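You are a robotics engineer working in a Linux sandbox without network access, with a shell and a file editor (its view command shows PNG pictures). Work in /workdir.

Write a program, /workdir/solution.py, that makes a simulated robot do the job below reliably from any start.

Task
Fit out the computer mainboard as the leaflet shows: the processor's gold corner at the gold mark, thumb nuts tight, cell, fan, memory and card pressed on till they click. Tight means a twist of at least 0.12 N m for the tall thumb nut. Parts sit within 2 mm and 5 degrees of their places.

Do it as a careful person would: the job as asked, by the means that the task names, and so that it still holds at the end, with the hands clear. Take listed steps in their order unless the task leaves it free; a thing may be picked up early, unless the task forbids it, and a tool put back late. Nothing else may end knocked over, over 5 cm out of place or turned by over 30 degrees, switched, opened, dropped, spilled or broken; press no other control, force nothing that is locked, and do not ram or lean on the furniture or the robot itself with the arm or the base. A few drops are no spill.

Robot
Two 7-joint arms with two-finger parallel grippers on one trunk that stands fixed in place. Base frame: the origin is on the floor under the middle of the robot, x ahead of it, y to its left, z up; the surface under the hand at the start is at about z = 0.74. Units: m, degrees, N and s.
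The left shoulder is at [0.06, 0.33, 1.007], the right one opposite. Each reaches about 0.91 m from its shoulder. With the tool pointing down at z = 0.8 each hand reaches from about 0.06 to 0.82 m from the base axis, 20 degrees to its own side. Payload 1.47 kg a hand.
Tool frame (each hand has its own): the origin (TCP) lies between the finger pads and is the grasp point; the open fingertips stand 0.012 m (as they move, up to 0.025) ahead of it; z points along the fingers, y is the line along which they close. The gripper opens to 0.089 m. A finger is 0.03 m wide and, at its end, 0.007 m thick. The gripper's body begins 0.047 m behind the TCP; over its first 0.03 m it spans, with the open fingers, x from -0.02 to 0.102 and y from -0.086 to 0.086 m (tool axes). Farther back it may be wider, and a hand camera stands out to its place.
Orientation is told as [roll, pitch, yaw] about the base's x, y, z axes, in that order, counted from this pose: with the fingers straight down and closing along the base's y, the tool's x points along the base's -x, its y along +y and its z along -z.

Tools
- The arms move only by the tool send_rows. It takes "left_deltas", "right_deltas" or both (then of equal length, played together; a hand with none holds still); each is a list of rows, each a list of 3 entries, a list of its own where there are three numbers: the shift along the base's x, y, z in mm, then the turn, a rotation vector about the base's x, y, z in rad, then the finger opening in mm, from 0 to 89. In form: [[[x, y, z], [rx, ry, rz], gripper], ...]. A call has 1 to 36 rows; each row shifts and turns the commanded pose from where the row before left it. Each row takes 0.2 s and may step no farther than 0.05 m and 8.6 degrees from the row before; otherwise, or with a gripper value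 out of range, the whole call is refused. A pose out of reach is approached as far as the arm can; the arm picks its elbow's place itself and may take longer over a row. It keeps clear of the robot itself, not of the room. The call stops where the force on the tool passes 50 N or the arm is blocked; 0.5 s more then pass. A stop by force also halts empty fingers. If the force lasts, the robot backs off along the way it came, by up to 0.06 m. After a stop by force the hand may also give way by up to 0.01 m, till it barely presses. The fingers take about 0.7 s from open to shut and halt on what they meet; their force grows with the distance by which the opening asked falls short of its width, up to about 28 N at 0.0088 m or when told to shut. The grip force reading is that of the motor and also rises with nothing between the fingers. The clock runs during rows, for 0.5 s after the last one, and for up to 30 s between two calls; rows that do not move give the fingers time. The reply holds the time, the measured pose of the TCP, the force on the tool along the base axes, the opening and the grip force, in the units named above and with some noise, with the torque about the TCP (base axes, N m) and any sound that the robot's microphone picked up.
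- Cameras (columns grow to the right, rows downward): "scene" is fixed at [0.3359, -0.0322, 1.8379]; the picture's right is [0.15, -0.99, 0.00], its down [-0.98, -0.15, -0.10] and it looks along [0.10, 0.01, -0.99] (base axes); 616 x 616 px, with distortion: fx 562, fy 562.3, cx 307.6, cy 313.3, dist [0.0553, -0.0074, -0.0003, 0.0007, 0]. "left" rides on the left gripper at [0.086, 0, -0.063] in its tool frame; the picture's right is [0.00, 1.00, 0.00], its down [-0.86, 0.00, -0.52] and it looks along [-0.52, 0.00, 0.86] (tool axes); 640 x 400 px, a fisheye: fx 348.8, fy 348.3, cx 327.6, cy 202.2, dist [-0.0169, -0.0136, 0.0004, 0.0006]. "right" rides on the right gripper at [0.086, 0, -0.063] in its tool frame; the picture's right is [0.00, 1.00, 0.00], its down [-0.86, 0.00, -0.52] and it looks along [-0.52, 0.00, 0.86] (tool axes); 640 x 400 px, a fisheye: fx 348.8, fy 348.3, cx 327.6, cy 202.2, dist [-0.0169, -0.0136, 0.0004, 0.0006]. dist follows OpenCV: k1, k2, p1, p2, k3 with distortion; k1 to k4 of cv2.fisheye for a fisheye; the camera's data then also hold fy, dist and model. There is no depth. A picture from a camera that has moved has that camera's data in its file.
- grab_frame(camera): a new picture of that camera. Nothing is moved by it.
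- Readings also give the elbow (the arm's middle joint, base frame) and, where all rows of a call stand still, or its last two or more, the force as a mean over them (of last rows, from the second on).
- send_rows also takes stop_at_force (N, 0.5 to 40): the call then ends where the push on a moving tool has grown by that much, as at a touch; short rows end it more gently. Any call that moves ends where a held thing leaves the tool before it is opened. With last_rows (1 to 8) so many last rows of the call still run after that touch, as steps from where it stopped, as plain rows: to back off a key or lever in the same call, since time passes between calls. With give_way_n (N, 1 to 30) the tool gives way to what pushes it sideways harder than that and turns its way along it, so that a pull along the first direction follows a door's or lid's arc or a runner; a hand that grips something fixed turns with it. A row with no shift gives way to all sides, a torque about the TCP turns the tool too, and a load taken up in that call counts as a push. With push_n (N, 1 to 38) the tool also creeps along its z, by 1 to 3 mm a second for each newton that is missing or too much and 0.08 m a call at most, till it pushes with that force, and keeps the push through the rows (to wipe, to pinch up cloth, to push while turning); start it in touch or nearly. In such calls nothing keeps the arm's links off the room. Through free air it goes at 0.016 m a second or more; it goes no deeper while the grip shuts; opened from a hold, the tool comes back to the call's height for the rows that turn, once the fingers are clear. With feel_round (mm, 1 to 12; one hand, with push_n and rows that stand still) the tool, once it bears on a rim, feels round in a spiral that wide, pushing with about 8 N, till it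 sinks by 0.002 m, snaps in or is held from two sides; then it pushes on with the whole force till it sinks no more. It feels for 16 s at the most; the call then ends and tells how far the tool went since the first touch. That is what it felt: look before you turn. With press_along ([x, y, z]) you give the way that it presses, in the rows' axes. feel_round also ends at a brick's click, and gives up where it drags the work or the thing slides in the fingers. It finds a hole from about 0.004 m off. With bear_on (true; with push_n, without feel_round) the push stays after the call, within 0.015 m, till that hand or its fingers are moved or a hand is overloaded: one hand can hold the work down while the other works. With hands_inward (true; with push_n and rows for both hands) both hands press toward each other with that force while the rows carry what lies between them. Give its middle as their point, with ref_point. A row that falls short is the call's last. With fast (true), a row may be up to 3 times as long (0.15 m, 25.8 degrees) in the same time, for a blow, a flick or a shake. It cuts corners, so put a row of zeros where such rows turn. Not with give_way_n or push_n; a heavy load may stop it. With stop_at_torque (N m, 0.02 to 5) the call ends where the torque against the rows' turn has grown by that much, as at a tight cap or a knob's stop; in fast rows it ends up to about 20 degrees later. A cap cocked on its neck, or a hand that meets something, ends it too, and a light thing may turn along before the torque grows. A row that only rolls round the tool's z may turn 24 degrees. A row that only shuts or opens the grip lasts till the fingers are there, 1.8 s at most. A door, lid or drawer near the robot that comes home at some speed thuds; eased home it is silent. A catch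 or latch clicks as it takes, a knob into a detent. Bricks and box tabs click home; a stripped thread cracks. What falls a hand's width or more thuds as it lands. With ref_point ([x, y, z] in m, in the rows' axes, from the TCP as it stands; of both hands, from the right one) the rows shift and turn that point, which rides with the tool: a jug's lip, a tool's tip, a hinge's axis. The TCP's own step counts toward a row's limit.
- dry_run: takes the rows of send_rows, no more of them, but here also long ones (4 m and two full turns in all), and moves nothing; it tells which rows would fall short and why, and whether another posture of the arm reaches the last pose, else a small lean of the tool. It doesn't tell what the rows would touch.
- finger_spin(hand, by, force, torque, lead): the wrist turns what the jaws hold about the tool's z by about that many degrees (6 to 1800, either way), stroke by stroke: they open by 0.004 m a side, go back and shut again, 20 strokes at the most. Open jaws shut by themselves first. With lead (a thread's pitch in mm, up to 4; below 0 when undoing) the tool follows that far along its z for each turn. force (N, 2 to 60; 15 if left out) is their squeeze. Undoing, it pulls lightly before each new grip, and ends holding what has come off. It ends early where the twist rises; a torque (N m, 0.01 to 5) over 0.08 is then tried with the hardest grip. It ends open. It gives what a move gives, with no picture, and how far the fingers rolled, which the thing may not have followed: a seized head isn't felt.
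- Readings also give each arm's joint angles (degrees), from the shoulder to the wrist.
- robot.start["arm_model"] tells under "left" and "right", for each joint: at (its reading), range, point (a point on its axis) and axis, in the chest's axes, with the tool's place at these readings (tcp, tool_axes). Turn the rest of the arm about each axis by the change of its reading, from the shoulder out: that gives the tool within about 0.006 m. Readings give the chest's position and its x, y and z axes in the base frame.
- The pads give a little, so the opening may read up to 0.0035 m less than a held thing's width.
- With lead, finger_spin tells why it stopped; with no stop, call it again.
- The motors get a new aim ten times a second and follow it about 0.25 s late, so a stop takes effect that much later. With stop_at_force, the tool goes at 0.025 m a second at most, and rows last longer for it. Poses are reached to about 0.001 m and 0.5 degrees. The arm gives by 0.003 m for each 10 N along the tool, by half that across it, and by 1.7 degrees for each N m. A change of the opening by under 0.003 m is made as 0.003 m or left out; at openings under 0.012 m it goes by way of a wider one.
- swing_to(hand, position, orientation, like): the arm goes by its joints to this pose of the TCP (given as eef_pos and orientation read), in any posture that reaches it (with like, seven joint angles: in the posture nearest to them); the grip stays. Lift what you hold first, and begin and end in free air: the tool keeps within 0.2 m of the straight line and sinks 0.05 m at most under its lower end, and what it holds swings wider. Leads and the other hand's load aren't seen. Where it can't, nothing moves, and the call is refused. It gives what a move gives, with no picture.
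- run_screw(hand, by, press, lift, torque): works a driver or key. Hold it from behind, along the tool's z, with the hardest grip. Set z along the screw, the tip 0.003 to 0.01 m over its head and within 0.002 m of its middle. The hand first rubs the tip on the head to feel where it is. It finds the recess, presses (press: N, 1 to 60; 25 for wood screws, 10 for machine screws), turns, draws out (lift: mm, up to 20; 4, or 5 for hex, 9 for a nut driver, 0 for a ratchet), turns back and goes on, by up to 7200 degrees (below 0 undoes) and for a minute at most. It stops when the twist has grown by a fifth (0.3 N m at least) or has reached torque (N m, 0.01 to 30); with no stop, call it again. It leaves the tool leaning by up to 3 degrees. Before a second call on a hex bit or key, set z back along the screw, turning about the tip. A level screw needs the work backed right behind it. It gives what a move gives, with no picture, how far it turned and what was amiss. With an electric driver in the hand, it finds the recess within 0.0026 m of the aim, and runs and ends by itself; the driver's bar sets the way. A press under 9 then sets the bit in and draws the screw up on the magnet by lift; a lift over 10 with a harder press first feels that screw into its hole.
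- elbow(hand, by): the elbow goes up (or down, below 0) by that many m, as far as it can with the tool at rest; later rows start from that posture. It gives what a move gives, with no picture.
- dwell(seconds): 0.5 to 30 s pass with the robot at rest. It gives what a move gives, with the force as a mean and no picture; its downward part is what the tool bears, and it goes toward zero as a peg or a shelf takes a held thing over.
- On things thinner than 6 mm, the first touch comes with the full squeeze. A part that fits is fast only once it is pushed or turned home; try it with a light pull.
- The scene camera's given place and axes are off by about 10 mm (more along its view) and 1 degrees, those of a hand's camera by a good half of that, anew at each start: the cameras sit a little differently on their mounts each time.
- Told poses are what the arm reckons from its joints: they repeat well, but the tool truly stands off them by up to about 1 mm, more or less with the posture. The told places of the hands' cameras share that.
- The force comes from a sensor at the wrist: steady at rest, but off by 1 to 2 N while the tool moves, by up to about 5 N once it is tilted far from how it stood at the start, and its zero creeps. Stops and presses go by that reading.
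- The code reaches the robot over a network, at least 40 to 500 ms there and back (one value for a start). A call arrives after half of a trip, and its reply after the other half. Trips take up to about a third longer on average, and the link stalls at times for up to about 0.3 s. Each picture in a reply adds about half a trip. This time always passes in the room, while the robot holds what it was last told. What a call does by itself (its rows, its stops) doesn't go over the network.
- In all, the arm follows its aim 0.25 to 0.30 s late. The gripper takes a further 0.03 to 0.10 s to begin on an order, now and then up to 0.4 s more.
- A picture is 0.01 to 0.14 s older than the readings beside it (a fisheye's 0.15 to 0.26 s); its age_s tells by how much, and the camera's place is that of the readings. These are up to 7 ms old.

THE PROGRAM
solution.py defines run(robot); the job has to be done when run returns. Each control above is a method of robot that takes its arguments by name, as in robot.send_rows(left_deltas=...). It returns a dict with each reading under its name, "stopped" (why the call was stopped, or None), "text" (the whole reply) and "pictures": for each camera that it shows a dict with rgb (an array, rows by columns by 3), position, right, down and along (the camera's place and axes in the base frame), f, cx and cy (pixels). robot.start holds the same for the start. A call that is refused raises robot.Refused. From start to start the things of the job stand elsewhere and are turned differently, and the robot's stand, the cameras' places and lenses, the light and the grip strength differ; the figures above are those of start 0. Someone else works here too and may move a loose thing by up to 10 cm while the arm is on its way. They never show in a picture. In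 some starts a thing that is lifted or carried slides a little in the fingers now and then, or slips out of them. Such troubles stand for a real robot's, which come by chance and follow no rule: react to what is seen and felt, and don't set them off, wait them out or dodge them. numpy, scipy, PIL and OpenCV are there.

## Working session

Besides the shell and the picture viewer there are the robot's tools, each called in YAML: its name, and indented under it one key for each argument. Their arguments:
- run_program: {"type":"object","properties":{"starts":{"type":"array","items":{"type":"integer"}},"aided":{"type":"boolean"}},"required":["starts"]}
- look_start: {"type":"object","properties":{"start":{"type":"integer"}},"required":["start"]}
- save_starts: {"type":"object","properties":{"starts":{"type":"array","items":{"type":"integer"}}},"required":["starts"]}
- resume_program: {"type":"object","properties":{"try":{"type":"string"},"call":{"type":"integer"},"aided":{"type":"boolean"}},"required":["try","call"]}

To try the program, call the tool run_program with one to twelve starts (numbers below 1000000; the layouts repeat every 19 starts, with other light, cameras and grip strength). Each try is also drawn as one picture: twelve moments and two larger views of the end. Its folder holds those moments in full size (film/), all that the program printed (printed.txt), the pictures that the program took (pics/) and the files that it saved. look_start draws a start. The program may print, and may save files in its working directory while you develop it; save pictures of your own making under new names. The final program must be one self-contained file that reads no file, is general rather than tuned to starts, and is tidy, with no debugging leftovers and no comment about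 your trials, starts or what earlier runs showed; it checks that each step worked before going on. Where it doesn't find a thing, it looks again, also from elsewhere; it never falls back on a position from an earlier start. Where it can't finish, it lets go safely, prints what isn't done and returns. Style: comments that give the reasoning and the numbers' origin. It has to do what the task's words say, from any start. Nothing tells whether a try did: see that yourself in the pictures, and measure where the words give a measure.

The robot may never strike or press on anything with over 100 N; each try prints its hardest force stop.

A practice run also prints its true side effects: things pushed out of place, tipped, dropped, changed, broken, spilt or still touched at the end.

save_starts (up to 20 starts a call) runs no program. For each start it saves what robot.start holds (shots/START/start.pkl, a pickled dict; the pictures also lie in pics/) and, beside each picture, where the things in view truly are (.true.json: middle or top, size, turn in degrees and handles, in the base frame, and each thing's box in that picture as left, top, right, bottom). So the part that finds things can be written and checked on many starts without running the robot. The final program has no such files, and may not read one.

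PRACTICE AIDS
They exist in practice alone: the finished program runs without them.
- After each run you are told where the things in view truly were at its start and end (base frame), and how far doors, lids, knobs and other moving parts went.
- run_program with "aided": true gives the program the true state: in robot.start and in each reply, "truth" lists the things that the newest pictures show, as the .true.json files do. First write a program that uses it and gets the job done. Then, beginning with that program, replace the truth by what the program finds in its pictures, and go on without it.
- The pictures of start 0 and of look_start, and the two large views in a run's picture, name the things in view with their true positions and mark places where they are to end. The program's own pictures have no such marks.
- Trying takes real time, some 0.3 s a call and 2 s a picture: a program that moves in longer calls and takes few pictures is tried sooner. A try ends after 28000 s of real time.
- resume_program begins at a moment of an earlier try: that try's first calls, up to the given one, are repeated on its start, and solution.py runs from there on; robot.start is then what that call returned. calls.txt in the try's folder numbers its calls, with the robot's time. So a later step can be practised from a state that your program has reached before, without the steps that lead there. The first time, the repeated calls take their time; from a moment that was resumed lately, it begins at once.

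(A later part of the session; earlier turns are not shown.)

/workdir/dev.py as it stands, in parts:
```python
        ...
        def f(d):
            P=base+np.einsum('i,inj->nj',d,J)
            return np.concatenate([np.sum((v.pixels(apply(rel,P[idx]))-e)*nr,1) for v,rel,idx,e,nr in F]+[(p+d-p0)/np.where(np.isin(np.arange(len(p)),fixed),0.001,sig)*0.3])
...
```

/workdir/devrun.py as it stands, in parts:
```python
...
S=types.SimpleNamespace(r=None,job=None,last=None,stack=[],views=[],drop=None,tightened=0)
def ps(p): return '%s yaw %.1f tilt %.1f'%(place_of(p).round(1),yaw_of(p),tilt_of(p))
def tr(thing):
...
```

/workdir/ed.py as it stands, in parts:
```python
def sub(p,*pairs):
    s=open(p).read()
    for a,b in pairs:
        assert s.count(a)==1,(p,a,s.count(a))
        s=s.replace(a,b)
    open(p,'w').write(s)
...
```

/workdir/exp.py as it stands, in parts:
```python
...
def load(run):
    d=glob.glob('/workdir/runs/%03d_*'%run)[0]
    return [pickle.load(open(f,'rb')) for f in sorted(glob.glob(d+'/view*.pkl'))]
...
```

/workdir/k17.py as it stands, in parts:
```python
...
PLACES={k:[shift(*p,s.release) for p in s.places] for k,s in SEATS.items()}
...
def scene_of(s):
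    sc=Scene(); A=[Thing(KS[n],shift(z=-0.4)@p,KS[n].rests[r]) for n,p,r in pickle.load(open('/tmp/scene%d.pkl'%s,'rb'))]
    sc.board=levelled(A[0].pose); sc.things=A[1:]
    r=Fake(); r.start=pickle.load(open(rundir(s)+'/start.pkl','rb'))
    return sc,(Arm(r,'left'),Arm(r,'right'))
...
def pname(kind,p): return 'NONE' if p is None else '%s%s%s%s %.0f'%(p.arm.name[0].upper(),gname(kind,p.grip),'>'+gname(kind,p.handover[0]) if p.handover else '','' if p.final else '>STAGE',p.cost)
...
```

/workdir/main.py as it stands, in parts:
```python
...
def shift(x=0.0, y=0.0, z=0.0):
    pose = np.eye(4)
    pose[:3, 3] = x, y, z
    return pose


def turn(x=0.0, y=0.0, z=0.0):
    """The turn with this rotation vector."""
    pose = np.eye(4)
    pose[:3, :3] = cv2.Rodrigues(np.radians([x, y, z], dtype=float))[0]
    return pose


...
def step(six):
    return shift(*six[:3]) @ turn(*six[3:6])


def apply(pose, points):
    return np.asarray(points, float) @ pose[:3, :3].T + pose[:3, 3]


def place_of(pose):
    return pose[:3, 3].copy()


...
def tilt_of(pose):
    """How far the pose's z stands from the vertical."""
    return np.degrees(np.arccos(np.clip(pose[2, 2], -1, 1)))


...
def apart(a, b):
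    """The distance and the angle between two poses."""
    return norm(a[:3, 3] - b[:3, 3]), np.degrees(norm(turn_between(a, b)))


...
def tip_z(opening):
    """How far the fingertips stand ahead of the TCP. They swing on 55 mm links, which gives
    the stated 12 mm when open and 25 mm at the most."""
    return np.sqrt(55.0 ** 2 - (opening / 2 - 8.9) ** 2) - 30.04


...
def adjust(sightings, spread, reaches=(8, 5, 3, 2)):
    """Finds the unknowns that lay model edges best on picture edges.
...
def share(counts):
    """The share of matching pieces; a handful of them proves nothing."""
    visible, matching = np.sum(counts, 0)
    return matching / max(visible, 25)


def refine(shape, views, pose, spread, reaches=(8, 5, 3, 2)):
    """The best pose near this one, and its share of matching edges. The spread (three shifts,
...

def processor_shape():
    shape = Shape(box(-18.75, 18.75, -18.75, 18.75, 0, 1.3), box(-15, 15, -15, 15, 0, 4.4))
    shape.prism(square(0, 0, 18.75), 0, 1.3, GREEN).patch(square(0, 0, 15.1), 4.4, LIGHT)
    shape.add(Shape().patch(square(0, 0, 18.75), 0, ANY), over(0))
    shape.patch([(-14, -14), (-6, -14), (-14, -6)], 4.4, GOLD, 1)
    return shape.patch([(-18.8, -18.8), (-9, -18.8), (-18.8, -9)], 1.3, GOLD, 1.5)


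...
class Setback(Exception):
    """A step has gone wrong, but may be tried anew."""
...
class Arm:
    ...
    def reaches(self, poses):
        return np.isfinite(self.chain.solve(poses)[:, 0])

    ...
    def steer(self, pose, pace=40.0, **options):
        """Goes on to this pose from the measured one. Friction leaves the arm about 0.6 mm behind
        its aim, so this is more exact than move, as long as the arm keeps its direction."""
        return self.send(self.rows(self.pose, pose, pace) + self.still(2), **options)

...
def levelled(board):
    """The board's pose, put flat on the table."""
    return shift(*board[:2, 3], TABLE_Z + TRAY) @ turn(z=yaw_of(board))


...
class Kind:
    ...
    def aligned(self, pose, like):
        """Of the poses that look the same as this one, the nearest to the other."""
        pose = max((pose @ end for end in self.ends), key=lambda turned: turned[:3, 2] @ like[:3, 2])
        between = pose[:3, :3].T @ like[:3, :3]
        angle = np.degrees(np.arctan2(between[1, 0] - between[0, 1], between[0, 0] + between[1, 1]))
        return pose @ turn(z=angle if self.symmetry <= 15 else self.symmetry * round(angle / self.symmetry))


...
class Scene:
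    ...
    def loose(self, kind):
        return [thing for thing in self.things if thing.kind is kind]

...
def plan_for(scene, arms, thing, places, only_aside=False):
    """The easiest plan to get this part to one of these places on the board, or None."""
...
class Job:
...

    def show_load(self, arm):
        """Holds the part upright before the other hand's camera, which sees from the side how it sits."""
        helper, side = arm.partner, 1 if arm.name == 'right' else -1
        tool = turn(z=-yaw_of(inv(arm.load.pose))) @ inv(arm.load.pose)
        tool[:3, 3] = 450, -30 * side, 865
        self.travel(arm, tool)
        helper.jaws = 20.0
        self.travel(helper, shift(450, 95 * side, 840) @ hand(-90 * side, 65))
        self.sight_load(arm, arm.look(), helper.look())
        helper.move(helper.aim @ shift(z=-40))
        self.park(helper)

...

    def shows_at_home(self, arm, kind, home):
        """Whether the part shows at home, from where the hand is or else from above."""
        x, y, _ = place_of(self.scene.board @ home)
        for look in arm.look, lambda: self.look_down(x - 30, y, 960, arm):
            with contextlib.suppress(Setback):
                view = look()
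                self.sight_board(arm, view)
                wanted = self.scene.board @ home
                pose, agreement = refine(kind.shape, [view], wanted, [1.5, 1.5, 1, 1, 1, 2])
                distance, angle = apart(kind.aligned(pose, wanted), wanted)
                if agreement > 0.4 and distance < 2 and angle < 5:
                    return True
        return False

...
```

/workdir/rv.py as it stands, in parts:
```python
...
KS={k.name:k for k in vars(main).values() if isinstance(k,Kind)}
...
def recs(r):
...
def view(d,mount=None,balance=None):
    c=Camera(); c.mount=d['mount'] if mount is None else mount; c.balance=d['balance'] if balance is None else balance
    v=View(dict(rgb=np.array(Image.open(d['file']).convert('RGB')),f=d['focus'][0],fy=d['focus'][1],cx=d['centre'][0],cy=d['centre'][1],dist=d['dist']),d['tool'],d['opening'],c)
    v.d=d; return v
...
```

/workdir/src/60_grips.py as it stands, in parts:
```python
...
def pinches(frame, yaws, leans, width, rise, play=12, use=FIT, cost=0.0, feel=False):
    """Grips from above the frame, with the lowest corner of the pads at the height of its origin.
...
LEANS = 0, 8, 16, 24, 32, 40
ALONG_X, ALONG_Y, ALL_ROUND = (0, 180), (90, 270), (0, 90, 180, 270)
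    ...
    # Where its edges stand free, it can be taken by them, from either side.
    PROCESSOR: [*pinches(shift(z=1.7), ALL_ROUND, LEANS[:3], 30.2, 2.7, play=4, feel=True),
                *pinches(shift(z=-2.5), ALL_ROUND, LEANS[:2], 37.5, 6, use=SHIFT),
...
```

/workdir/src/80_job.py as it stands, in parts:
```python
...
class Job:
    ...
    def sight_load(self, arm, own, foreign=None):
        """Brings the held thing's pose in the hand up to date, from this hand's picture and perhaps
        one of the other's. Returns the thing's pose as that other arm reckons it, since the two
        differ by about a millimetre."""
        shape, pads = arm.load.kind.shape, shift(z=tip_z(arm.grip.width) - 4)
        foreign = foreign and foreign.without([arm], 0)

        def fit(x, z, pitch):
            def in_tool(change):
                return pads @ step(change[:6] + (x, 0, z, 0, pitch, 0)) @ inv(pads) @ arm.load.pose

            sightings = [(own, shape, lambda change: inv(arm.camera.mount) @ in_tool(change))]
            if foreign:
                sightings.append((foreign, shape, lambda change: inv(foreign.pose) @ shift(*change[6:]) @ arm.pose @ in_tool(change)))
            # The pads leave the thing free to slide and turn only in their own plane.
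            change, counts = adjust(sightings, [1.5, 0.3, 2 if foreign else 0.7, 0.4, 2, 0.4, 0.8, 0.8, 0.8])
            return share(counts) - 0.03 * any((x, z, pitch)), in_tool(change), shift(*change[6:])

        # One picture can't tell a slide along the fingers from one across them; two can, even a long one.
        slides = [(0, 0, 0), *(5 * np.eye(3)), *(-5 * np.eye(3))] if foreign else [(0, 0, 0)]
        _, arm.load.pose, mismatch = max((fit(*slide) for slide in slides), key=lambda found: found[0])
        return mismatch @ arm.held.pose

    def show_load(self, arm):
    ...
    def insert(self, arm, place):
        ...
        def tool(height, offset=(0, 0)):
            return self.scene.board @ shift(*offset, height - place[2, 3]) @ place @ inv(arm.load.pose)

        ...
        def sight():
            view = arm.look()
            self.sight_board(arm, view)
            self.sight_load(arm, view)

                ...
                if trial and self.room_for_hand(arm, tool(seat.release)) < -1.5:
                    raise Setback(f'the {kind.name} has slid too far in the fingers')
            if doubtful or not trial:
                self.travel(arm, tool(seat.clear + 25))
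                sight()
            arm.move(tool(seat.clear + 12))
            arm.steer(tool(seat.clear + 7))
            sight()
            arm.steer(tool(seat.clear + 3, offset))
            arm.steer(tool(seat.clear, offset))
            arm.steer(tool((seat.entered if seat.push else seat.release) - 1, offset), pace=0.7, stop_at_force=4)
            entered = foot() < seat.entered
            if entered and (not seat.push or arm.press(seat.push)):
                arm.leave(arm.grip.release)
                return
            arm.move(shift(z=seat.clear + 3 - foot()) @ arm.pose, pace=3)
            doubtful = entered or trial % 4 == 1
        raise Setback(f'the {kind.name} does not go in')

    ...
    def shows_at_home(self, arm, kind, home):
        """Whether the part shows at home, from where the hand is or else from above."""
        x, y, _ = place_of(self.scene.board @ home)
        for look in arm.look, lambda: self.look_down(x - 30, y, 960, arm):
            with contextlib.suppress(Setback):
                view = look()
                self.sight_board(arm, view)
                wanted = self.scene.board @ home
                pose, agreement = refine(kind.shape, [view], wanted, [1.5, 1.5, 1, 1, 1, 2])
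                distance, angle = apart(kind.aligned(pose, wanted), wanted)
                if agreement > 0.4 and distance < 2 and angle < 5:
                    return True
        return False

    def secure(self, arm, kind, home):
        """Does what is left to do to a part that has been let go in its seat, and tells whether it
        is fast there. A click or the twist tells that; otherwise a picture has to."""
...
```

```bash
cd /workdir && cat rv.py; cat dev.py | head -50; cat ed.py
```

```text
"""views of a development run, rebuilt offline"""
import os
os.environ['OMP_NUM_THREADS']='1'; os.environ['OPENBLAS_NUM_THREADS']='1'
from dev import *
KS={k.name:k for k in vars(main).values() if isinstance(k,Kind)}
def rdir(r):
    a,b=str(r).split('_'); return '/workdir/runs/%03d_start%s'%(int(a),b)
def recs(r):
    out=[]
    with open(rdir(r)+'/views.pkl','rb') as f:
        while True:
            try: out.append(pickle.load(f))
            except EOFError: break
    files=sorted((p for p in glob.glob(rdir(r)+'/pics/*.png') if not os.path.basename(p).startswith('000_')),key=lambda p:int(os.path.basename(p).split('_')[0]))
    for d,p in zip(out,files):
        d['file']=p; assert d['arm'] in p
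    return out[:len(files)]
def view(d,mount=None,balance=None):
    c=Camera(); c.mount=d['mount'] if mount is None else mount; c.balance=d['balance'] if balance is None else balance
    v=View(dict(rgb=np.array(Image.open(d['file']).convert('RGB')),f=d['focus'][0],fy=d['focus'][1],cx=d['centre'][0],cy=d['centre'][1],dist=d['dist']),d['tool'],d['opening'],c)
    v.d=d; return v
def rest_of(k,p,r):
    R=k.rests+k.fallen+k.propped
    if r<len(k.rests): return R[r]
    return max(k.propped if r>=len(k.rests)+len(k.fallen) else k.fallen,key=lambda q:(p@inv(q.pose))[2,2])
def scene(d):
    s=Scene(); s.board=d['board']; s.things=[Thing(KS[n],p,rest_of(KS[n],p,r)) for n,p,r in d['things']]; s.mounted=[(KS[n],p) for n,p in d['mounted']]; return s
def near(R,n): return min(R,key=lambda d:abs(d['n']-n))
class Fake: pass
def arms(r):
    f=Fake(); f.start=pickle.load(open(rdir(r)+'/start.pkl','rb')); return Arm(f,'left'),Arm(f,'right')
def lab(im,t): 
    im=np.ascontiguousarray(im); cv2.putText(im,t,(3,14),0,0.5,(255,255,0)); return im
if __name__=='__main__':
    R=recs(sys.argv[1]); ds=[near(R,int(n)) for n in sys.argv[2:]]
    save('/workdir/v/rv.png',tile([lab(view(d).raw,'%d %s %s'%(d['n'],d['arm'],'/'.join(d['stack']))) for d in ds],2 if len(ds)>1 else 1))
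import glob,pickle,sys,copy,time
src=''.join(open(f).read() for f in sorted(glob.glob('/workdir/src/*.py')))
open('/workdir/main.py','w').write(src)
sys.path.insert(0,'/workdir')
from main import *
import main
from PIL import Image
np.set_printoptions(precision=2,suppress=True,linewidth=170)
def save(path,im): Image.fromarray(np.ascontiguousarray(np.clip(im,0,255).astype(np.uint8))).save(path)
def tile(ims,cols):
    h=max(i.shape[0] for i in ims); w=max(i.shape[1] for i in ims)
    W=np.zeros((h*((len(ims)+cols-1)//cols),w*cols,3),np.uint8)
    for j,i in enumerate(ims):
        if i.ndim==2: i=np.dstack([i]*3)
        W[(j//cols)*h:(j//cols)*h+i.shape[0],(j%cols)*w:(j%cols)*w+i.shape[1]]=np.clip(i,0,255)
    return W
def draw(view,items,scale=2,crop=None,size=None,label=''):
    """items: (shape,pose) in base frame; green=match, red=miss"""
    pts=[];res=[]
    for shape,pose in items:
        pieces,px,nr=view.outline(shape,inv(view.pose)@pose)
        if not len(pieces): continue
        off,st=view.edges_near(pieces,px,nr,2); ok=np.clip(st/CLEAR_EDGE-0.5,0,1)*np.clip(2-1.4*np.abs(off),0,1)>0.5
        res.append((px,nr,ok)); pts.append(px)
    x0,y0,x1,y1=0,0,640,400
    if crop is not None and pts:
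        P=np.vstack(pts); c=(P.min(0)+P.max(0))/2; h=max((P.max(0)-P.min(0)).max()/2+crop,20)
        x0,y0,x1,y1=int(c[0]-h),int(c[1]-h),int(c[0]-h)+int(2*h),int(c[1]-h)+int(2*h)
    if size: scale=size/(x1-x0)
    M=np.array([[scale,0,-x0*scale],[0,scale,-y0*scale]],float)
    im=cv2.warpAffine(view.raw,M,(int((x1-x0)*scale),int((y1-y0)*scale)),flags=cv2.INTER_CUBIC)
    for px,nr,ok in res:
        for p,n,o in zip(px,nr,ok):
            q=(p-[x0,y0])*scale; t=n[::-1]*[1,-1]*1.5
            cv2.line(im,tuple(np.int32((q-t)*16)),tuple(np.int32((q+t)*16)),(0,255,0) if o else (255,0,255),1,cv2.LINE_AA,4)
    cv2.putText(im,label,(3,14),0,0.45,(255,255,0))
    return im
from scipy.optimize import least_squares
def fitdims(make,p0,vp,reaches=(4,3,2,2),sig=2.0,fixed=()):
    """make(p)->Shape with constant piece count; vp: list of (view, pose)"""
    p=np.array(p0,float); p0=p.copy(); n0=len(make(p).pieces)
    for reach in reaches:
        S=make(p); base=S.pieces[:,0].copy(); J=[]
        for i in range(len(p)):
            for e in (0.01,-0.01):
                q=p.copy(); q[i]+=e; T=make(q)
                if len(T.pieces)==len(base): break
            J.append((T.pieces[:,0]-base)/e)
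        J=np.array(J); key={tuple(pc.ravel()):i for i,pc in enumerate(S.pieces)}
        F=[]
def sub(p,*pairs):
    s=open(p).read()
    for a,b in pairs:
        assert s.count(a)==1,(p,a,s.count(a))
        s=s.replace(a,b)
    open(p,'w').write(s)
def between(p,a,b,new):
    s=open(p).read(); i=s.index(a); j=s.index(b,i); open(p,'w').write(s[:i]+new+s[j:])
```

```bash
cd /workdir && cat > ph.py <<'E'
from rv import *
import re
runs=[re.sub(r'.*/0*(\d+)_start(\d+)/.*',r'\1_\2',f) for f in sorted(glob.glob('runs/02[4-8]_start*/views.pkl'))]
for r in runs:
    R=recs(r)
    ds=[d for d in R if 'shows_at_home' in d['stack'] and not any(k=='processor' for k,_ in d['mounted'])and any(t['name']=='processor' and norm(np.multiply(t['centre'][:2],1000)-apply(d['board'],[*SOCKET,0])[:2])<6 for t in d['truth'])][:1]
    for d in ds:
        v=view(d); bare=v
        board,_=refine(BOARD,[v],levelled(d['board']),[5,5,.5,.1,.1,3],(10,6,4,3,2))
        wanted=board@shift(*SOCKET,3.1)
        p0,a0=refine(PROCESSOR.shape,[v],wanted,[1.5,1.5,1,1,1,2])
        fits=[]
        for b in range(0,360,90):
            st=wanted@turn(z=b)@shift(1.5,0,1.2)@turn(y=-4)@turn(z=-b)
            fits.append(refine(PROCESSOR.shape,[v],st,[1.5,1.5,1,4,4,2]))
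        p,a=max(fits,key=lambda f:f[1])
        t=[t for t in d['truth'] if t['name']=='processor'][0]
        print(r,'a0 %.2f'%a0,place_of(inv(wanted)@p0),'| best %.2f'%a,place_of(inv(wanted)@p),'tilt %.1f'%tilt_of(p),'| true tilt',t['tilt'],flush=True)
E
python3 ph.py
```

```text
24_100 a0 0.81 [0.37 0.12 0.22] | best 0.81 [0.25 0.12 0.56] tilt 0.6 | true tilt 0
24_101 a0 0.77 [-0.07 -0.14 -0.03] | best 0.77 [ 0.34 -0.11  0.65] tilt 1.2 | true tilt 0
24_104 a0 0.76 [0.1  0.04 0.2 ] | best 0.76 [-0.09  0.06  0.72] tilt 0.1 | true tilt 0
24_105 a0 0.75 [-0.24 -0.26  0.16] | best 0.74 [-0.18  0.21  0.83] tilt 1.0 | true tilt 0
24_108 a0 0.69 [-0.23  0.1  -0.06] | best 0.67 [-0.15  0.57  0.68] tilt 1.3 | true tilt 0
24_110 a0 0.78 [-0.41  0.09  0.  ] | best 0.78 [0.05 0.15 0.78] tilt 1.4 | true tilt 0
24_112 a0 0.75 [-0.24 -0.07 -0.04] | best 0.75 [-0.23  0.11  0.32] tilt 0.3 | true tilt 0
24_96 a0 0.79 [-0.1   0.38 -0.11] | best 0.78 [0.08 0.38 0.29] tilt 1.1 | true tilt 0
24_97 a0 0.75 [ 0.12 -0.35 -0.01] | best 0.74 [0.18 0.07 0.8 ] tilt 1.5 | true tilt 0
25_109 a0 0.78 [ 0.02  0.45 -0.09] | best 0.77 [0.17 0.44 0.21] tilt 0.4 | true tilt 0
25_113 a0 0.78 [-0.06 -0.25  0.06] | best 0.78 [ 0.56 -0.25  1.01] tilt 1.0 | true tilt 0
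25_97 a0 0.73 [ 0.16  0.29 -0.01] | best 0.73 [0.2  0.64 0.72] tilt 1.6 | true tilt 0
26_191 a0 0.73 [-0.45 -0.19  0.11] | best 0.72 [-0.27 -0.2   0.48] tilt 0.9 | true tilt 0
26_195 a0 0.82 [ 0.17 -0.44  0.01] | best 0.81 [-0.35 -0.51  0.82] tilt 0.9 | true tilt 0
26_196 a0 0.79 [ 0.26  0.53 -0.09] | best 0.78 [0.4  0.53 0.22] tilt 0.6 | true tilt 0
26_199 a0 0.79 [ 0.4  -0.19  0.25] | best 0.79 [-0.29 -0.2   1.31] tilt 1.1 | true tilt 0
26_200 a0 0.74 [ 0.23 -0.07 -0.02] | best 0.74 [0.23 0.31 0.58] tilt 0.5 | true tilt 0
26_204 a0 0.81 [-0.48  0.51 -0.06] | best 0.80 [-0.31  0.52  0.25] tilt 0.2 | true tilt 0
26_205 a0 0.78 [-0.21  0.29  0.05] | best 0.77 [-0.06  0.28  0.35] tilt 0.8 | true tilt 0
26_206 a0 0.77 [-0.07  0.45 -0.18] | best 0.76 [0.37 0.44 0.57] tilt 1.6 | true tilt 0
26_207 a0 0.80 [ 0.12  0.57 -0.14] | best 0.79 [0.76 0.6  0.89] tilt 1.2 | true tilt 0
26_208 a0 0.72 [ 0.13  0.03 -0.07] | best 0.71 [0.1  0.47 0.62] tilt 0.9 | true tilt 0
27_195 a0 0.81 [-0.18  0.2   0.05] | best 0.81 [-0.52  0.24  0.68] tilt 1.8 | true tilt 0
27_199 a0 0.82 [0.32 0.39 0.14] | best 0.81 [0.2  0.4  0.54] tilt 0.7 | true tilt 0
27_206 a0 0.76 [-0.09  0.05 -0.13] | best 0.75 [0.33 0.04 0.53] tilt 1.2 | true tilt 0
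27_208 a0 0.77 [ 0.2   0.24 -0.08] | best 0.76 [0.67 0.28 0.68] tilt 1.4 | true tilt 0
28_192 a0 0.59 [ 0.1   0.86 -0.4 ] | best 0.73 [-0.05  2.25  1.15] tilt 4.0 | true tilt 4
28_193 a0 0.76 [-0.41 -0.04  0.21] | best 0.76 [-0.28 -0.05  0.49] tilt 0.5 | true tilt 0
28_197 a0 0.74 [-0.42  0.26  0.04] | best 0.74 [-0.02  0.26  0.7 ] tilt 1.1 | true tilt 0
28_202 a0 0.76 [ 0.49  0.08 -0.17] | best 0.75 [0.5  0.71 0.82] tilt 1.0 | true tilt 0
```

```bash
cd /workdir && cat > pl.py <<'E'
from rv import *
import re
runs=sys.argv[2:] or [re.sub(r'.*/0*(\d+)_start(\d+)/.*',r'\1_\2',f) for f in sorted(glob.glob('runs/02[6-8]_start*/views.pkl'))]
kinds=sys.argv[1].split(',')
n=0
for r in runs:
    for d in recs(r):
        if 'insert' not in d['stack'] or 'show_load' in d['stack'] or d['arm'] not in d['loads']: continue
        name,lp,gi,pose,op=d['loads'][d['arm']]
        if name not in kinds: continue
        k=KS[name]; g=GRIPS[k][gi]; v=view(d); pads=shift(z=tip_z(g.width)-4)
        def fit(x,z,pitch):
            it=lambda c: pads@step(c[:6]+(x,0,z,0,pitch,0))@inv(pads)@lp
            c,counts=adjust([(v,k.shape,lambda c:inv(v.camera.mount)@it(c))],[1.5,.3,.7,.4,2,.4,.8,.8,.8])
            return share(counts),it(c)
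        F=[fit(0,0,p) for p in (0,-7,7)]
        b=max(range(3),key=lambda i:F[i][0]-0.03*(i>0)); n+=1
        if b or name=='processor' and r=='28_192':
            T=[t for t in d['truth'] if name.split()[-1] in t['name']]; t=min(T,key=lambda t:norm(np.multiply(t['centre'],1000)-place_of(pose)))
            print(r,d['n'],name,'g',gi,'best',b,'true tilt',t['tilt'],*['| %.2f tilt %.1f err %s'%(s,tilt_of(pose@p),np.multiply(t['centre'],1000)-apply(pose@p,k.middle)) for s,p in (F[0],F[b])],flush=True)
print(n)
E
time python3 pl.py "processor,cell,spacer,heat sink,thumb nut,fan,card"
```

```text
26_191 928 card g 10 best 2 true tilt 0 | 0.38 tilt 0.2 err [-0.63 -0.42  0.67] | 0.45 tilt 7.1 err [-0.66 -0.98 -1.29]
26_204 664 thumb nut g 10 best 2 true tilt 2 | 0.58 tilt 0.6 err [ 0.17  0.07 -0.48] | 0.65 tilt 6.5 err [-0.64 -0.85  0.22]
26_204 667 thumb nut g 10 best 2 true tilt 1 | 0.63 tilt 1.0 err [0.66 0.37 0.28] | 0.67 tilt 6.5 err [-0.2  -0.39  0.88]
26_204 762 fan g 6 best 1 true tilt 2 | 0.46 tilt 2.4 err [-0.59 -0.73 -1.82] | 0.54 tilt 3.4 err [-0.17 -0.6  -1.33]
27_206 144 cell g 0 best 1 true tilt 4 | 0.13 tilt 0.3 err [-0.23  1.65  1.28] | 0.42 tilt 7.2 err [-0.18  0.99  1.08]
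28_192 141 processor g 16 best 2 true tilt 8 | 0.44 tilt 1.0 err [-0.25 -0.43  0.62] | 0.63 tilt 6.9 err [ 1.28 -0.58  1.13]
28_192 144 processor g 16 best 2 true tilt 7 | 0.53 tilt 4.2 err [ 0.76 -0.05  1.67] | 0.68 tilt 6.2 err [ 0.37 -0.07  1.44]
28_202 237 cell g 0 best 1 true tilt 7 | 0.27 tilt 0.3 err [0.41 1.87 1.16] | 0.42 tilt 7.1 err [0.38 0.98 1.08]
287
real	0m8.867s
user	0m8.355s
sys	0m0.084s
```

```bash
cd /workdir && python3 - <<'E'
from ed import *
sub('src/80_job.py',
("""        slides = [(0, 0, 0), *(5 * np.eye(3)), *(-5 * np.eye(3))] if foreign else [(0, 0, 0)]
""","""        slides = [(0, 0, 0), *(5 * np.eye(3)), *(-5 * np.eye(3))] if foreign else [(0, 0, 0)]
        if arm.load.kind in (PROCESSOR, CELL):  # so little of these is held that they pivot easily
            slides += [(0, 0, -7), (0, 0, 7)]
"""),
("""            sight()
            arm.steer(tool(seat.clear + 3, offset))
""","""            sight()
            if not arm.reaches(tool(seat.release))[0]:
                raise Setback(f'the {kind.name} sits in the fingers so that the arm falls short')
            arm.steer(tool(seat.clear + 3, offset))
"""),
("""                pose, agreement = refine(kind.shape, [view], wanted, [1.5, 1.5, 1, 1, 1, 2])
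                distance, angle = apart(kind.aligned(pose, wanted), wanted)
                if agreement > 0.4 and distance < 2 and angle < 5:
                    return True
""","""                pose, agreement = refine(kind.shape, [view], wanted, [1.5, 1.5, 1, 1, 1, 2])
                distance, angle = apart(kind.aligned(pose, wanted), wanted)
                # A part that rides on a rim of its seat also fits fairly well, but better when tilted.
                riding = max(refine(kind.shape, [view], wanted @ turn(z=side) @ shift(1.5, 0, 1.2) @ turn(y=-4) @ turn(z=-side),
                                    [1.5, 1.5, 1, 4, 4, 2])[1] for side in ALL_ROUND) if kind in (PROCESSOR, CELL) else 0
                if agreement > max(0.4, riding - 0.05) and distance < 2 and angle < 5:
                    return True
"""))
sub('src/60_grips.py',("pinches(shift(z=1.7), ALL_ROUND, LEANS[:3], 30.2","pinches(shift(z=1.7), ALL_ROUND, (0, 4, 8, 16), 30.2"))
E
cat k17.py | head -40; python3 k17.py 2 7 2>&1 | cut -c1-200 | head -40
```

```text
# offline plans for all layouts
from rv import *
PLACES={k:[shift(*p,s.release) for p in s.places] for k,s in SEATS.items()}
def rundir(s): return '/workdir/runs/%03d_start%d'%(19 if s in (1,2,3,5,6,7,8,9) else 20,s)
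def scene_of(s):
    sc=Scene(); A=[Thing(KS[n],shift(z=-0.4)@p,KS[n].rests[r]) for n,p,r in pickle.load(open('/tmp/scene%d.pkl'%s,'rb'))]
    sc.board=levelled(A[0].pose); sc.things=A[1:]
    r=Fake(); r.start=pickle.load(open(rundir(s)+'/start.pkl','rb'))
    return sc,(Arm(r,'left'),Arm(r,'right'))
def gname(kind,g): return 'FOSM'[g.use]+'%d'%g.width+'^%.0f'%(6*(g.cost%(8/6) and g.cost))
def pname(kind,p): return 'NONE' if p is None else '%s%s%s%s %.0f'%(p.arm.name[0].upper(),gname(kind,p.grip),'>'+gname(kind,p.handover[0]) if p.handover else '','' if p.final else '>STAGE',p.cost)
if __name__=='__main__':
  for s in map(int,sys.argv[1:]):
    sc,arms=scene_of(s); o=[]; T=time.time()
    for kind,places in PLACES.items():
        places=list(places); txt=''
        while sc.loose(kind):
            P=[(plan_for(sc,arms,t,np.array(places)),t) for t in sc.loose(kind)]
            p,t=min(P,key=lambda a:a[0].cost if a[0] else 1e9)
            if p is None or p.cost>9: txt+=' '+pname(kind,p)+str(t.middle[:2].round())
            i=0 if not p or not p.final else int(np.argmin([norm(place_of(sc.board@q)-place_of(p.goal)) for q in places]))
            sc.mounted.append((kind,places.pop(i))); sc.things.remove(t)
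        if txt: o.append(kind.name[-5:]+txt)
    print(s,'; '.join(o),'(%.0fs)'%(time.time()-T),flush=True)
2 cell LF20^0 11[609. 291.]; pacer LF12^24 10[706. 182.]; b nut LO9^6>F17^0 10[721. 354.] LO9^0>F17^0 10[859. 255.] LS17^0>STAGE 13[722. 277.] (29s)
7 cell LF20^0 11[610. 290.]; b nut LS17^0>STAGE 14[732. 204.] (27s)
```

```bash
cd /workdir && cat > pp.py <<'E'
from k17 import *
for s in range(19):
    try: sc,arms=scene_of(s)
    except Exception as e: print(s,e); continue
    t=sc.loose(PROCESSOR)[0]; p=plan_for(sc,arms,t,np.array(PLACES[PROCESSOR]))
    print(s,place_of(sc.board).round(),pname(PROCESSOR,p),'lean %.0f'%tilt_of(p.grip.pose@FINGERS_DOWN))
E
python3 pp.py
```

```text
0 [629.  21. 756.] LF30^0 3 lean 0
1 [618. -35. 756.] LF30^0 3 lean 0
2 [683.  25. 756.] LF30^4 5 lean 4
3 [636.  10. 756.] LF30^0 3 lean 0
4 [618.  16. 756.] LF30^0 3 lean 0
5 [583.  96. 756.] LF30^0 3 lean 0
6 [602. 102. 756.] LF30^0 3 lean 0
7 [639.   3. 756.] LF30^0 3 lean 0
8 [645.  71. 756.] LF30^0 3 lean 0
9 [656. 103. 756.] LF30^0 3 lean 0
10 [666.  54. 756.] LF30^0 3 lean 0
11 [618.  15. 756.] LF30^0 3 lean 0
12 [582.   5. 756.] LF30^0 3 lean 0
13 [615.  20. 756.] LF30^0 3 lean 0
14 [602. 108. 756.] LF30^0 3 lean 0
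15 [639. -34. 756.] LF30^0 3 lean 0
16 [605.   6. 756.] LF30^0 3 lean 0
17 [622.  52. 756.] LF30^0 3 lean 0
18 [643.  56. 756.] LF30^0 3 lean 0
```

```bash
cd /workdir && echo '{"p":0,"skip":true,"stage":{"spacer":["tip",55]},"order":[[["processor",1],["spacer",4]]]}' > inject.json && cat solution.py
```

```text
import sys; sys.path.insert(0,'/workdir')
from devrun import run
```

run_program:
  starts: [211,212,217,222]
  aided: true

```text
start 211: the program ran to its end; ended at 771 s after 410 calls; force stops 0; side effects: none; picture: runs/029_start211/film.png
truly, at the start (base frame, m): computer mainboard middle [0.683, 0.025, 0.761], turned -96.0 degrees; processor middle [0.61, 0.205, 0.753], turned -90.0 degrees; finned heat sink middle [0.492, -0.107, 0.759], turned -65.0 degrees; nylon spacer middle [0.537, 0.298, 0.746], turned 118.0 degrees; nylon spacer middle [0.707, 0.18, 0.75], turned -42.0 degrees; nylon spacer middle [0.512, 0.179, 0.746], turned 74.0 degrees; nylon spacer middle [0.496, 0.04, 0.746], turned -16.0 degrees; coin cell middle [0.61, 0.29, 0.753], turned -90.0 degrees; tall thumb nut middle [0.719, 0.353, 0.752], turned -178.0 degrees; tall thumb nut middle [0.723, 0.276, 0.752], turned 45.0 degrees; tall thumb nut middle [0.86, 0.257, 0.747], turned -80.0 degrees; tall thumb nut middle [0.751, 0.174, 0.752], turned -19.0 degrees; square fan middle [0.595, -0.421, 0.747], turned 11.0 degrees; memory stick middle [0.739, -0.134, 0.761], turned -92.0 degrees; memory stick middle [0.738, -0.176, 0.761], turned -92.0 degrees; network card middle [0.725, -0.344, 0.75], turned 20.0 degrees
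truly, at the end (base frame, m): computer mainboard middle [0.683, 0.025, 0.761], turned -96.0 degrees; processor middle [0.717, 0.04, 0.762], turned -96.0 degrees; finned heat sink middle [0.492, -0.107, 0.759], turned -65.0 degrees; nylon spacer middle [0.751, -0.002, 0.762], turned 106.0 degrees; nylon spacer middle [0.758, 0.073, 0.762], turned 120.0 degrees; nylon spacer middle [0.676, 0.007, 0.762], turned -31.0 degrees; nylon spacer middle [0.684, 0.081, 0.762], turned 109.0 degrees; coin cell middle [0.61, 0.29, 0.753], turned -90.0 degrees; tall thumb nut middle [0.719, 0.355, 0.751], turned 117.0 degrees; tall thumb nut middle [0.724, 0.275, 0.751], turned -20.0 degrees; tall thumb nut middle [0.86, 0.257, 0.747], turned -80.0 degrees; tall thumb nut middle [0.75, 0.172, 0.751], turned -84.0 degrees; square fan middle [0.595, -0.421, 0.747], turned 11.0 degrees; memory stick middle [0.739, -0.134, 0.761], turned -92.0 degrees; memory stick middle [0.738, -0.176, 0.761], turned -92.0 degrees; network card middle [0.725, -0.344, 0.75], turned 20.0 degrees

start 212: the program ran to its end; ended at 631 s after 329 calls; force stops 0; side effects: none; picture: runs/029_start212/film.png
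truly, at the start (base frame, m): computer mainboard middle [0.637, 0.009, 0.761], turned -92.0 degrees; processor middle [0.56, 0.205, 0.753], turned -90.0 degrees; finned heat sink middle [0.452, -0.088, 0.759], turned -1.0 degrees; nylon spacer middle [0.437, 0.091, 0.746], turned -61.0 degrees; nylon spacer middle [0.552, 0.389, 0.746], turned -154.0 degrees; nylon spacer middle [0.629, 0.452, 0.746], turned -28.0 degrees; nylon spacer middle [0.449, 0.347, 0.746], turned -154.0 degrees; coin cell middle [0.56, 0.29, 0.753], turned -90.0 degrees; tall thumb nut middle [0.735, 0.396, 0.747], turned -118.0 degrees; tall thumb nut middle [0.794, 0.264, 0.747], turned -84.0 degrees; tall thumb nut middle [0.76, 0.195, 0.747], turned 57.0 degrees; tall thumb nut middle [0.706, 0.156, 0.75], turned -155.0 degrees; square fan middle [0.403, -0.222, 0.747], turned 63.0 degrees; memory stick middle [0.642, -0.188, 0.761], turned -80.0 degrees; memory stick middle [0.649, -0.229, 0.761], turned -80.0 degrees; network card middle [0.632, -0.369, 0.751], turned -35.0 degrees
truly, at the end (base frame, m): computer mainboard middle [0.637, 0.009, 0.761], turned -92.0 degrees; processor middle [0.669, 0.026, 0.762], turned -92.0 degrees; finned heat sink middle [0.452, -0.088, 0.759], turned -1.0 degrees; nylon spacer middle [0.709, 0.062, 0.762], turned 59.0 degrees; nylon spacer middle [0.705, -0.013, 0.762], turned 19.0 degrees; nylon spacer middle [0.633, 0.065, 0.762], turned 157.0 degrees; nylon spacer middle [0.63, -0.01, 0.762], turned 81.0 degrees; coin cell middle [0.56, 0.29, 0.753], turned -90.0 degrees; tall thumb nut middle [0.735, 0.396, 0.747], turned -118.0 degrees; tall thumb nut middle [0.794, 0.264, 0.747], turned -84.0 degrees; tall thumb nut middle [0.76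, 0.195, 0.747], turned 57.0 degrees; tall thumb nut middle [0.706, 0.156, 0.75], turned -155.0 degrees; square fan middle [0.403, -0.222, 0.747], turned 63.0 degrees; memory stick middle [0.642, -0.188, 0.761], turned -80.0 degrees; memory stick middle [0.649, -0.229, 0.761], turned -80.0 degrees; network card middle [0.632, -0.369, 0.751], turned -35.0 degrees

start 217: the program ran to its end; ended at 611 s after 344 calls; force stops 0; side effects: none; picture: runs/029_start217/film.png
truly, at the start (base frame, m): computer mainboard middle [0.645, 0.071, 0.761], turned -86.0 degrees; processor middle [0.552, 0.291, 0.753], turned -102.0 degrees; finned heat sink middle [0.338, -0.119, 0.759], turned 112.0 degrees; nylon spacer middle [0.44, 0.133, 0.746], turned 163.0 degrees; nylon spacer middle [0.688, 0.301, 0.75], turned -132.0 degrees; nylon spacer middle [0.808, 0.375, 0.746], turned -93.0 degrees; nylon spacer middle [0.506, 0.122, 0.746], turned -69.0 degrees; coin cell middle [0.569, 0.374, 0.753], turned -102.0 degrees; tall thumb nut middle [0.683, 0.439, 0.75], turned 72.0 degrees; tall thumb nut middle [0.672, 0.335, 0.752], turned -107.0 degrees; tall thumb nut middle [0.633, 0.306, 0.755], turned -11.0 degrees; tall thumb nut middle [0.701, 0.256, 0.752], turned -107.0 degrees; square fan middle [0.5, -0.204, 0.747], turned -52.0 degrees; memory stick middle [0.65, -0.134, 0.761], turned -84.0 degrees; memory stick middle [0.654, -0.176, 0.761], turned -84.0 degrees; network card middle [0.635, -0.299, 0.748], turned -167.0 degrees
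truly, at the end (base frame, m): computer mainboard middle [0.645, 0.071, 0.761], turned -86.0 degrees; processor middle [0.676, 0.091, 0.762], turned -87.0 degrees; finned heat sink middle [0.338, -0.119, 0.759], turned 112.0 degrees; nylon spacer middle [0.641, 0.051, 0.762], turned -65.0 degrees; nylon spacer middle [0.711, 0.13, 0.762], turned -169.0 degrees; nylon spacer middle [0.716, 0.056, 0.762], turned -91.0 degrees; nylon spacer middle [0.636, 0.125, 0.762], turned -139.0 degrees; coin cell middle [0.569, 0.374, 0.753], turned -102.0 degrees; tall thumb nut middle [0.681, 0.44, 0.749], turned 124.0 degrees; tall thumb nut middle [0.67, 0.336, 0.751], turned -172.0 degrees; tall thumb nut middle [0.634, 0.309, 0.754], turned 68.0 degrees; tall thumb nut middle [0.699, 0.256, 0.751], turned -171.0 degrees; square fan middle [0.5, -0.204, 0.747], turned -52.0 degrees; memory stick middle [0.65, -0.134, 0.761], turned -84.0 degrees; memory stick middle [0.654, -0.176, 0.761], turned -84.0 degrees; network card middle [0.635, -0.299, 0.748], turned -167.0 degrees

start 222: the program ran to its end; ended at 652 s after 332 calls; force stops 0; side effects: none; picture: runs/029_start222/film.png
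truly, at the start (base frame, m): computer mainboard middle [0.615, 0.02, 0.761], turned -91.0 degrees; processor middle [0.481, 0.206, 0.753], turned -94.0 degrees; finned heat sink middle [0.337, -0.046, 0.759], turned -108.0 degrees; nylon spacer middle [0.719, 0.427, 0.746], turned 156.0 degrees; nylon spacer middle [0.656, 0.391, 0.746], turned -92.0 degrees; nylon spacer middle [0.758, 0.037, 0.746], turned -120.0 degrees; nylon spacer middle [0.691, 0.192, 0.746], turned -27.0 degrees; coin cell middle [0.488, 0.291, 0.753], turned -94.0 degrees; tall thumb nut middle [0.775, 0.326, 0.747], turned 93.0 degrees; tall thumb nut middle [0.564, 0.297, 0.752], turned -175.0 degrees; tall thumb nut middle [0.647, 0.214, 0.752], turned -98.0 degrees; tall thumb nut middle [0.592, 0.174, 0.752], turned 163.0 degrees; square fan middle [0.462, -0.303, 0.747], turned -73.0 degrees; memory stick middle [0.679, -0.176, 0.761], turned -99.0 degrees; memory stick middle [0.672, -0.217, 0.761], turned -99.0 degrees; network card middle [0.734, -0.334, 0.752], turned -88.0 degrees
truly, at the end (base frame, m): computer mainboard middle [0.615, 0.02, 0.761], turned -91.0 degrees; processor middle [0.648, 0.037, 0.762], turned -91.0 degrees; finned heat sink middle [0.337, -0.046, 0.759], turned -108.0 degrees; nylon spacer middle [0.611, 0.076, 0.762], turned 20.0 degrees; nylon spacer middle [0.61, 0.0, 0.762], turned -161.0 degrees; nylon spacer middle [0.684, -0.001, 0.762], turned -73.0 degrees; nylon spacer middle [0.686, 0.073, 0.762], turned 62.0 degrees; coin cell middle [0.488, 0.291, 0.753], turned -94.0 degrees; tall thumb nut middle [0.775, 0.326, 0.747], turned 93.0 degrees; tall thumb nut middle [0.564, 0.295, 0.751], turned -110.0 degrees; tall thumb nut middle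 [0.645, 0.215, 0.751], turned -163.0 degrees; tall thumb nut middle [0.592, 0.172, 0.751], turned -132.0 degrees; square fan middle [0.462, -0.303, 0.747], turned -73.0 degrees; memory stick middle [0.679, -0.176, 0.761], turned -99.0 degrees; memory stick middle [0.672, -0.217, 0.761], turned -99.0 degrees; network card middle [0.734, -0.334, 0.752], turned -88.0 degrees
```

```bash
cd /workdir; python3 sm.py 29; G='^@ (PLAN|hold|load|IN PL|setback|DROP)' W=150 ./lg 29_212 | head -60; G='^@ (hold|load|IN PL)' W=150 ./lg 29_211 | head -4
```

```text
== 029_start211 nohold +processor 
  #158 DROP spacer at [404.4 59.7 752.2] SLIP#160 +spacer 
  #210 DROP spacer at [445.3 39.7 752.3] SLIP#212 +spacer 
  #312 DROP spacer at [ 343.8 -119.6 745.5] SLIP#314 noway +spacer oth 
  #369 DROP spacer at [443.6 19.9 755.3] SLIP#371 +spacer 
  END left: {'cell': 1, 'heat sink': 1, 'thumb nut': 4, 'fan': 1, 'memory stick': 2, 'card': 1} calls 410 748 s wall, 98 s cpu 263 MB
== 029_start212 +processor 
  #144 DROP spacer at [444.8 59.9 752.1] SLIP#146 +spacer 
  #192 DROP spacer at [424.9 179.8 752. ] SLIP#194 +spacer 
  #241 DROP spacer at [423.1 59.5 755.2] SLIP#243 +spacer 
  #294 DROP spacer at [423.3 60.2 754.9] SLIP#296 +spacer 
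  END left: {'cell': 1, 'heat sink': 1, 'thumb nut': 4, 'fan': 1, 'memory stick': 2, 'card': 1} calls 329 632 s wall, 67 s cpu 206 MB
== 029_start217 +processor 
  #143 DROP spacer at [405. 19.9 752.3] SLIP#145 +spacer 
  #196 DROP spacer at [384.9 120.2 752.9] SLIP#198 +spacer 
  #248 DROP spacer at [403.3 20.3 755.1] SLIP#250 +spacer 
  #303 DROP spacer at [403.5 39.5 755. ] SLIP#305 +spacer 
  END left: {'cell': 1, 'heat sink': 1, 'thumb nut': 4, 'fan': 1, 'memory stick': 2, 'card': 1} calls 344 607 s wall, 63 s cpu 203 MB
== 029_start222 +processor 
  #142 DROP spacer at [ 444.9 -179.6 751.6] SLIP#144 +spacer 
  #195 DROP spacer at [404.7 79.6 751.8] SLIP#197 +spacer 
  #244 DROP spacer at [343.8 139.7 755.2] SLIP#246 +spacer 
  #295 DROP spacer at [343.4 140. 755.3] SLIP#297 +spacer 
  END left: {'cell': 1, 'heat sink': 1, 'thumb nut': 4, 'fan': 1, 'memory stick': 2, 'card': 1} calls 332 641 s wall, 68 s cpu 210 MB
@ PLAN processor [559.9 205.4 753.6] left g12(F w30 c0.0) cost 3.3 to [-18. 32. 3.1] 0s 12:51:13
@ hold True 29.9 of 30.2 [0. 0. -0.5]
@ load1 [0.2 0. -0.] [0. -0.3 -0.] 57/82 foot [-18. 31.9 33.4] yaw -0.2 tilt 0.3 TRUE-mid [-0.3 -0.5 -0.1] tilt 0 yaw -92.0
@ load1 [0.2 0. -0.1] [0. -0.4 -0.] 58/83 foot [-18. 32.2 14.8] yaw 0.4 tilt 0.1 TRUE-mid [-0.5 -0.5 -0.5] tilt 1 yaw -92.0
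@ IN PLACE processor True [1.5 -0.3 -1. -0.3 -3.9 0.1] 135/184 TRUE-mid [-0.3 -0.3 0.2] tilt 0 yaw -92.0
@ PLAN spacer [437.2 91. 746.2] left g0(F w12 c0.0) cost 0.3 to [19.5 -5.5 4.] 1s 12:52:06
@ hold True 11.7 of 12.0 [-0.6 0. -0.4]
@ DROP spacer at [444.8 59.9 752.1]
@ setback the spacer has slipped out of the fingers
@ PLAN spacer [449.4 347. 746.2] left g0(F w12 c0.0) cost 0.3 to [19.5 -5.5 4.] 1s 12:52:41
@ hold True 12.1 of 12.0 [-0.1 0. -0.2]
@ load1 [-0.4 -0. -0.1] [-0. 0.1 0.] 27/32 foot [19.3 -5.2 53.5] yaw 0.1 tilt 0.1 TRUE-mid [0.3 -0.4 0.3] tilt 0 yaw 84.0
@ load1 [0. -0. -0.] [-0. 0. 0.] 29/32 foot [18.9 -5.2 35.6] yaw 0.1 tilt 0.1 TRUE-mid [-0.6 -0.1 0.2] tilt 0 yaw 84.0
@ IN PLACE spacer True [-0.2 -0.6 -0.1 0.1 -0.1 0.] 41/56 TRUE-mid [-0.1 -0.3 -0.3] tilt 0 yaw 81.0
@ PLAN spacer [552.3 388.9 746.] left g0(F w12 c0.0) cost 2.5 to [-55.5 -5.5 4.] 1s 12:53:18
@ hold True 12.1 of 12.0 [-0.3 0. -0.5]
@ DROP spacer at [424.9 179.8 752.]
@ setback the spacer has slipped out of the fingers
@ PLAN spacer [628.8 452.4 745.9] left g0(F w12 c0.0) cost 2.5 to [-55.5 -5.5 4.] 1s 12:53:52
@ hold True 11.7 of 12.0 [-0.2 0. 0.1]
@ load1 [-0.3 -0. -0.1] [-0. -0.1 0.] 24/32 foot [-56. -6. 53.9] yaw 0.3 tilt 0.3 TRUE-mid [0.4 -0.8 0.7] tilt 0 yaw 165.0
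@ load1 [-0. -0. -0.] [-0. -0.1 0.] 28/32 foot [-55.1 -5.2 35.6] yaw 0.3 tilt 0.3 TRUE-mid [-0.3 -1. 0.1] tilt 0 yaw 165.0
@ IN PLACE spacer True [0.3 -0.6 -0.1 0.1 0. -0.] 40/56 TRUE-mid [-0.1 -0.3 -0.3] tilt 0 yaw 157.0
@ PLAN spacer [433. 62. 746.] right g25(O w12 c0.0) > g16(F w12 c4.0) cost 8.5 to [-55.5 69.5 4.] 1s 12:54:33
@ hold True 11.2 of 12.0 [-0.6 -0. -0.5]
@ DROP spacer at [423.1 59.5 755.2]
@ setback the spacer has slipped out of the fingers
@ PLAN spacer [412.4 59.3 746.1] left g0(F w12 c0.0) cost 2.8 to [-55.5 69.5 4.] 1s 12:55:15
@ hold True 11.7 of 12.0 [-0.7 0. 0.3]
@ load1 [0.9 0. 0.2] [0. -0.2 -0.] 28/32 foot [-54.2 69.3 53.3] yaw -0.0 tilt 0.1 TRUE-mid [0.1 -1. 0.3] tilt 180 yaw 53.0
@ load1 [0.1 0. -0.] [0. 0.1 0.] 31/32 foot [-55.4 69.6 36.1] yaw -0.1 tilt 0.0 TRUE-mid [-0.3 0.1 0.3] tilt 180 yaw 53.0
@ IN PLACE spacer True [0.4 -0.2 0. 0. 0. -0.] 44/56 TRUE-mid [0.8 -0.2 -0.6] tilt 180 yaw 59.0
@ PLAN spacer [418.8 176.8 745.9] left g25(O w12 c0.0) > g22(F w12 c5.3) cost 9.8 to [19.5 69.5 4.] 0s 12:56:01
@ hold True 11.2 of 12.0 [0.8 -0. -0.5]
@ DROP spacer at [423.3 60.2 754.9]
@ setback the spacer has slipped out of the fingers
@ PLAN spacer [413.3 60.2 746.1] left g6(F w12 c1.3) cost 2.9 to [19.5 69.5 4.] 0s 12:56:43
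@ hold True 11.2 of 12.0 [0.9 0. -0.4]
@ load1 [0.2 -0. 0.] [-0. 0. -0.] 29/32 foot [19.9 69.9 53.9] yaw 90.1 tilt 0.2 TRUE-mid [0.3 0. 0.8] tilt 180 yaw 24.0
@ load1 [0. -0. -0.] [-0. 0.1 -0.] 30/32 foot [19.7 69.8 35.5] yaw 90.1 tilt 0.3 TRUE-mid [0.2 -0.4 0.2] tilt 180 yaw 24.0
@ IN PLACE spacer True [0.5 -0.5 -0.1 0. 0. 0.] 37/56 TRUE-mid [-0.2 -0.3 -0.4] tilt 180 yaw 19.0
@ hold False 19.6 of 30.2 
@ hold True 30.1 of 30.2 [-1. 0. 0.2]
@ load1 [0.3 -0. 0.] [-0. 0.6 0.] 52/84 foot [-17.2 32.3 32.7] yaw -0.1 tilt 0.8 TRUE-mid [-0.1 0.4 0.6] tilt 1 yaw -96.0
@ load1 [0.1 -0. -0.1] [0. 0.1 -0.] 45/84 foot [-18.2 32.2 14.9] yaw -0.1 tilt 0.2 TRUE-mid [-0. 0.4 0.3] tilt 1 yaw -96.0
```

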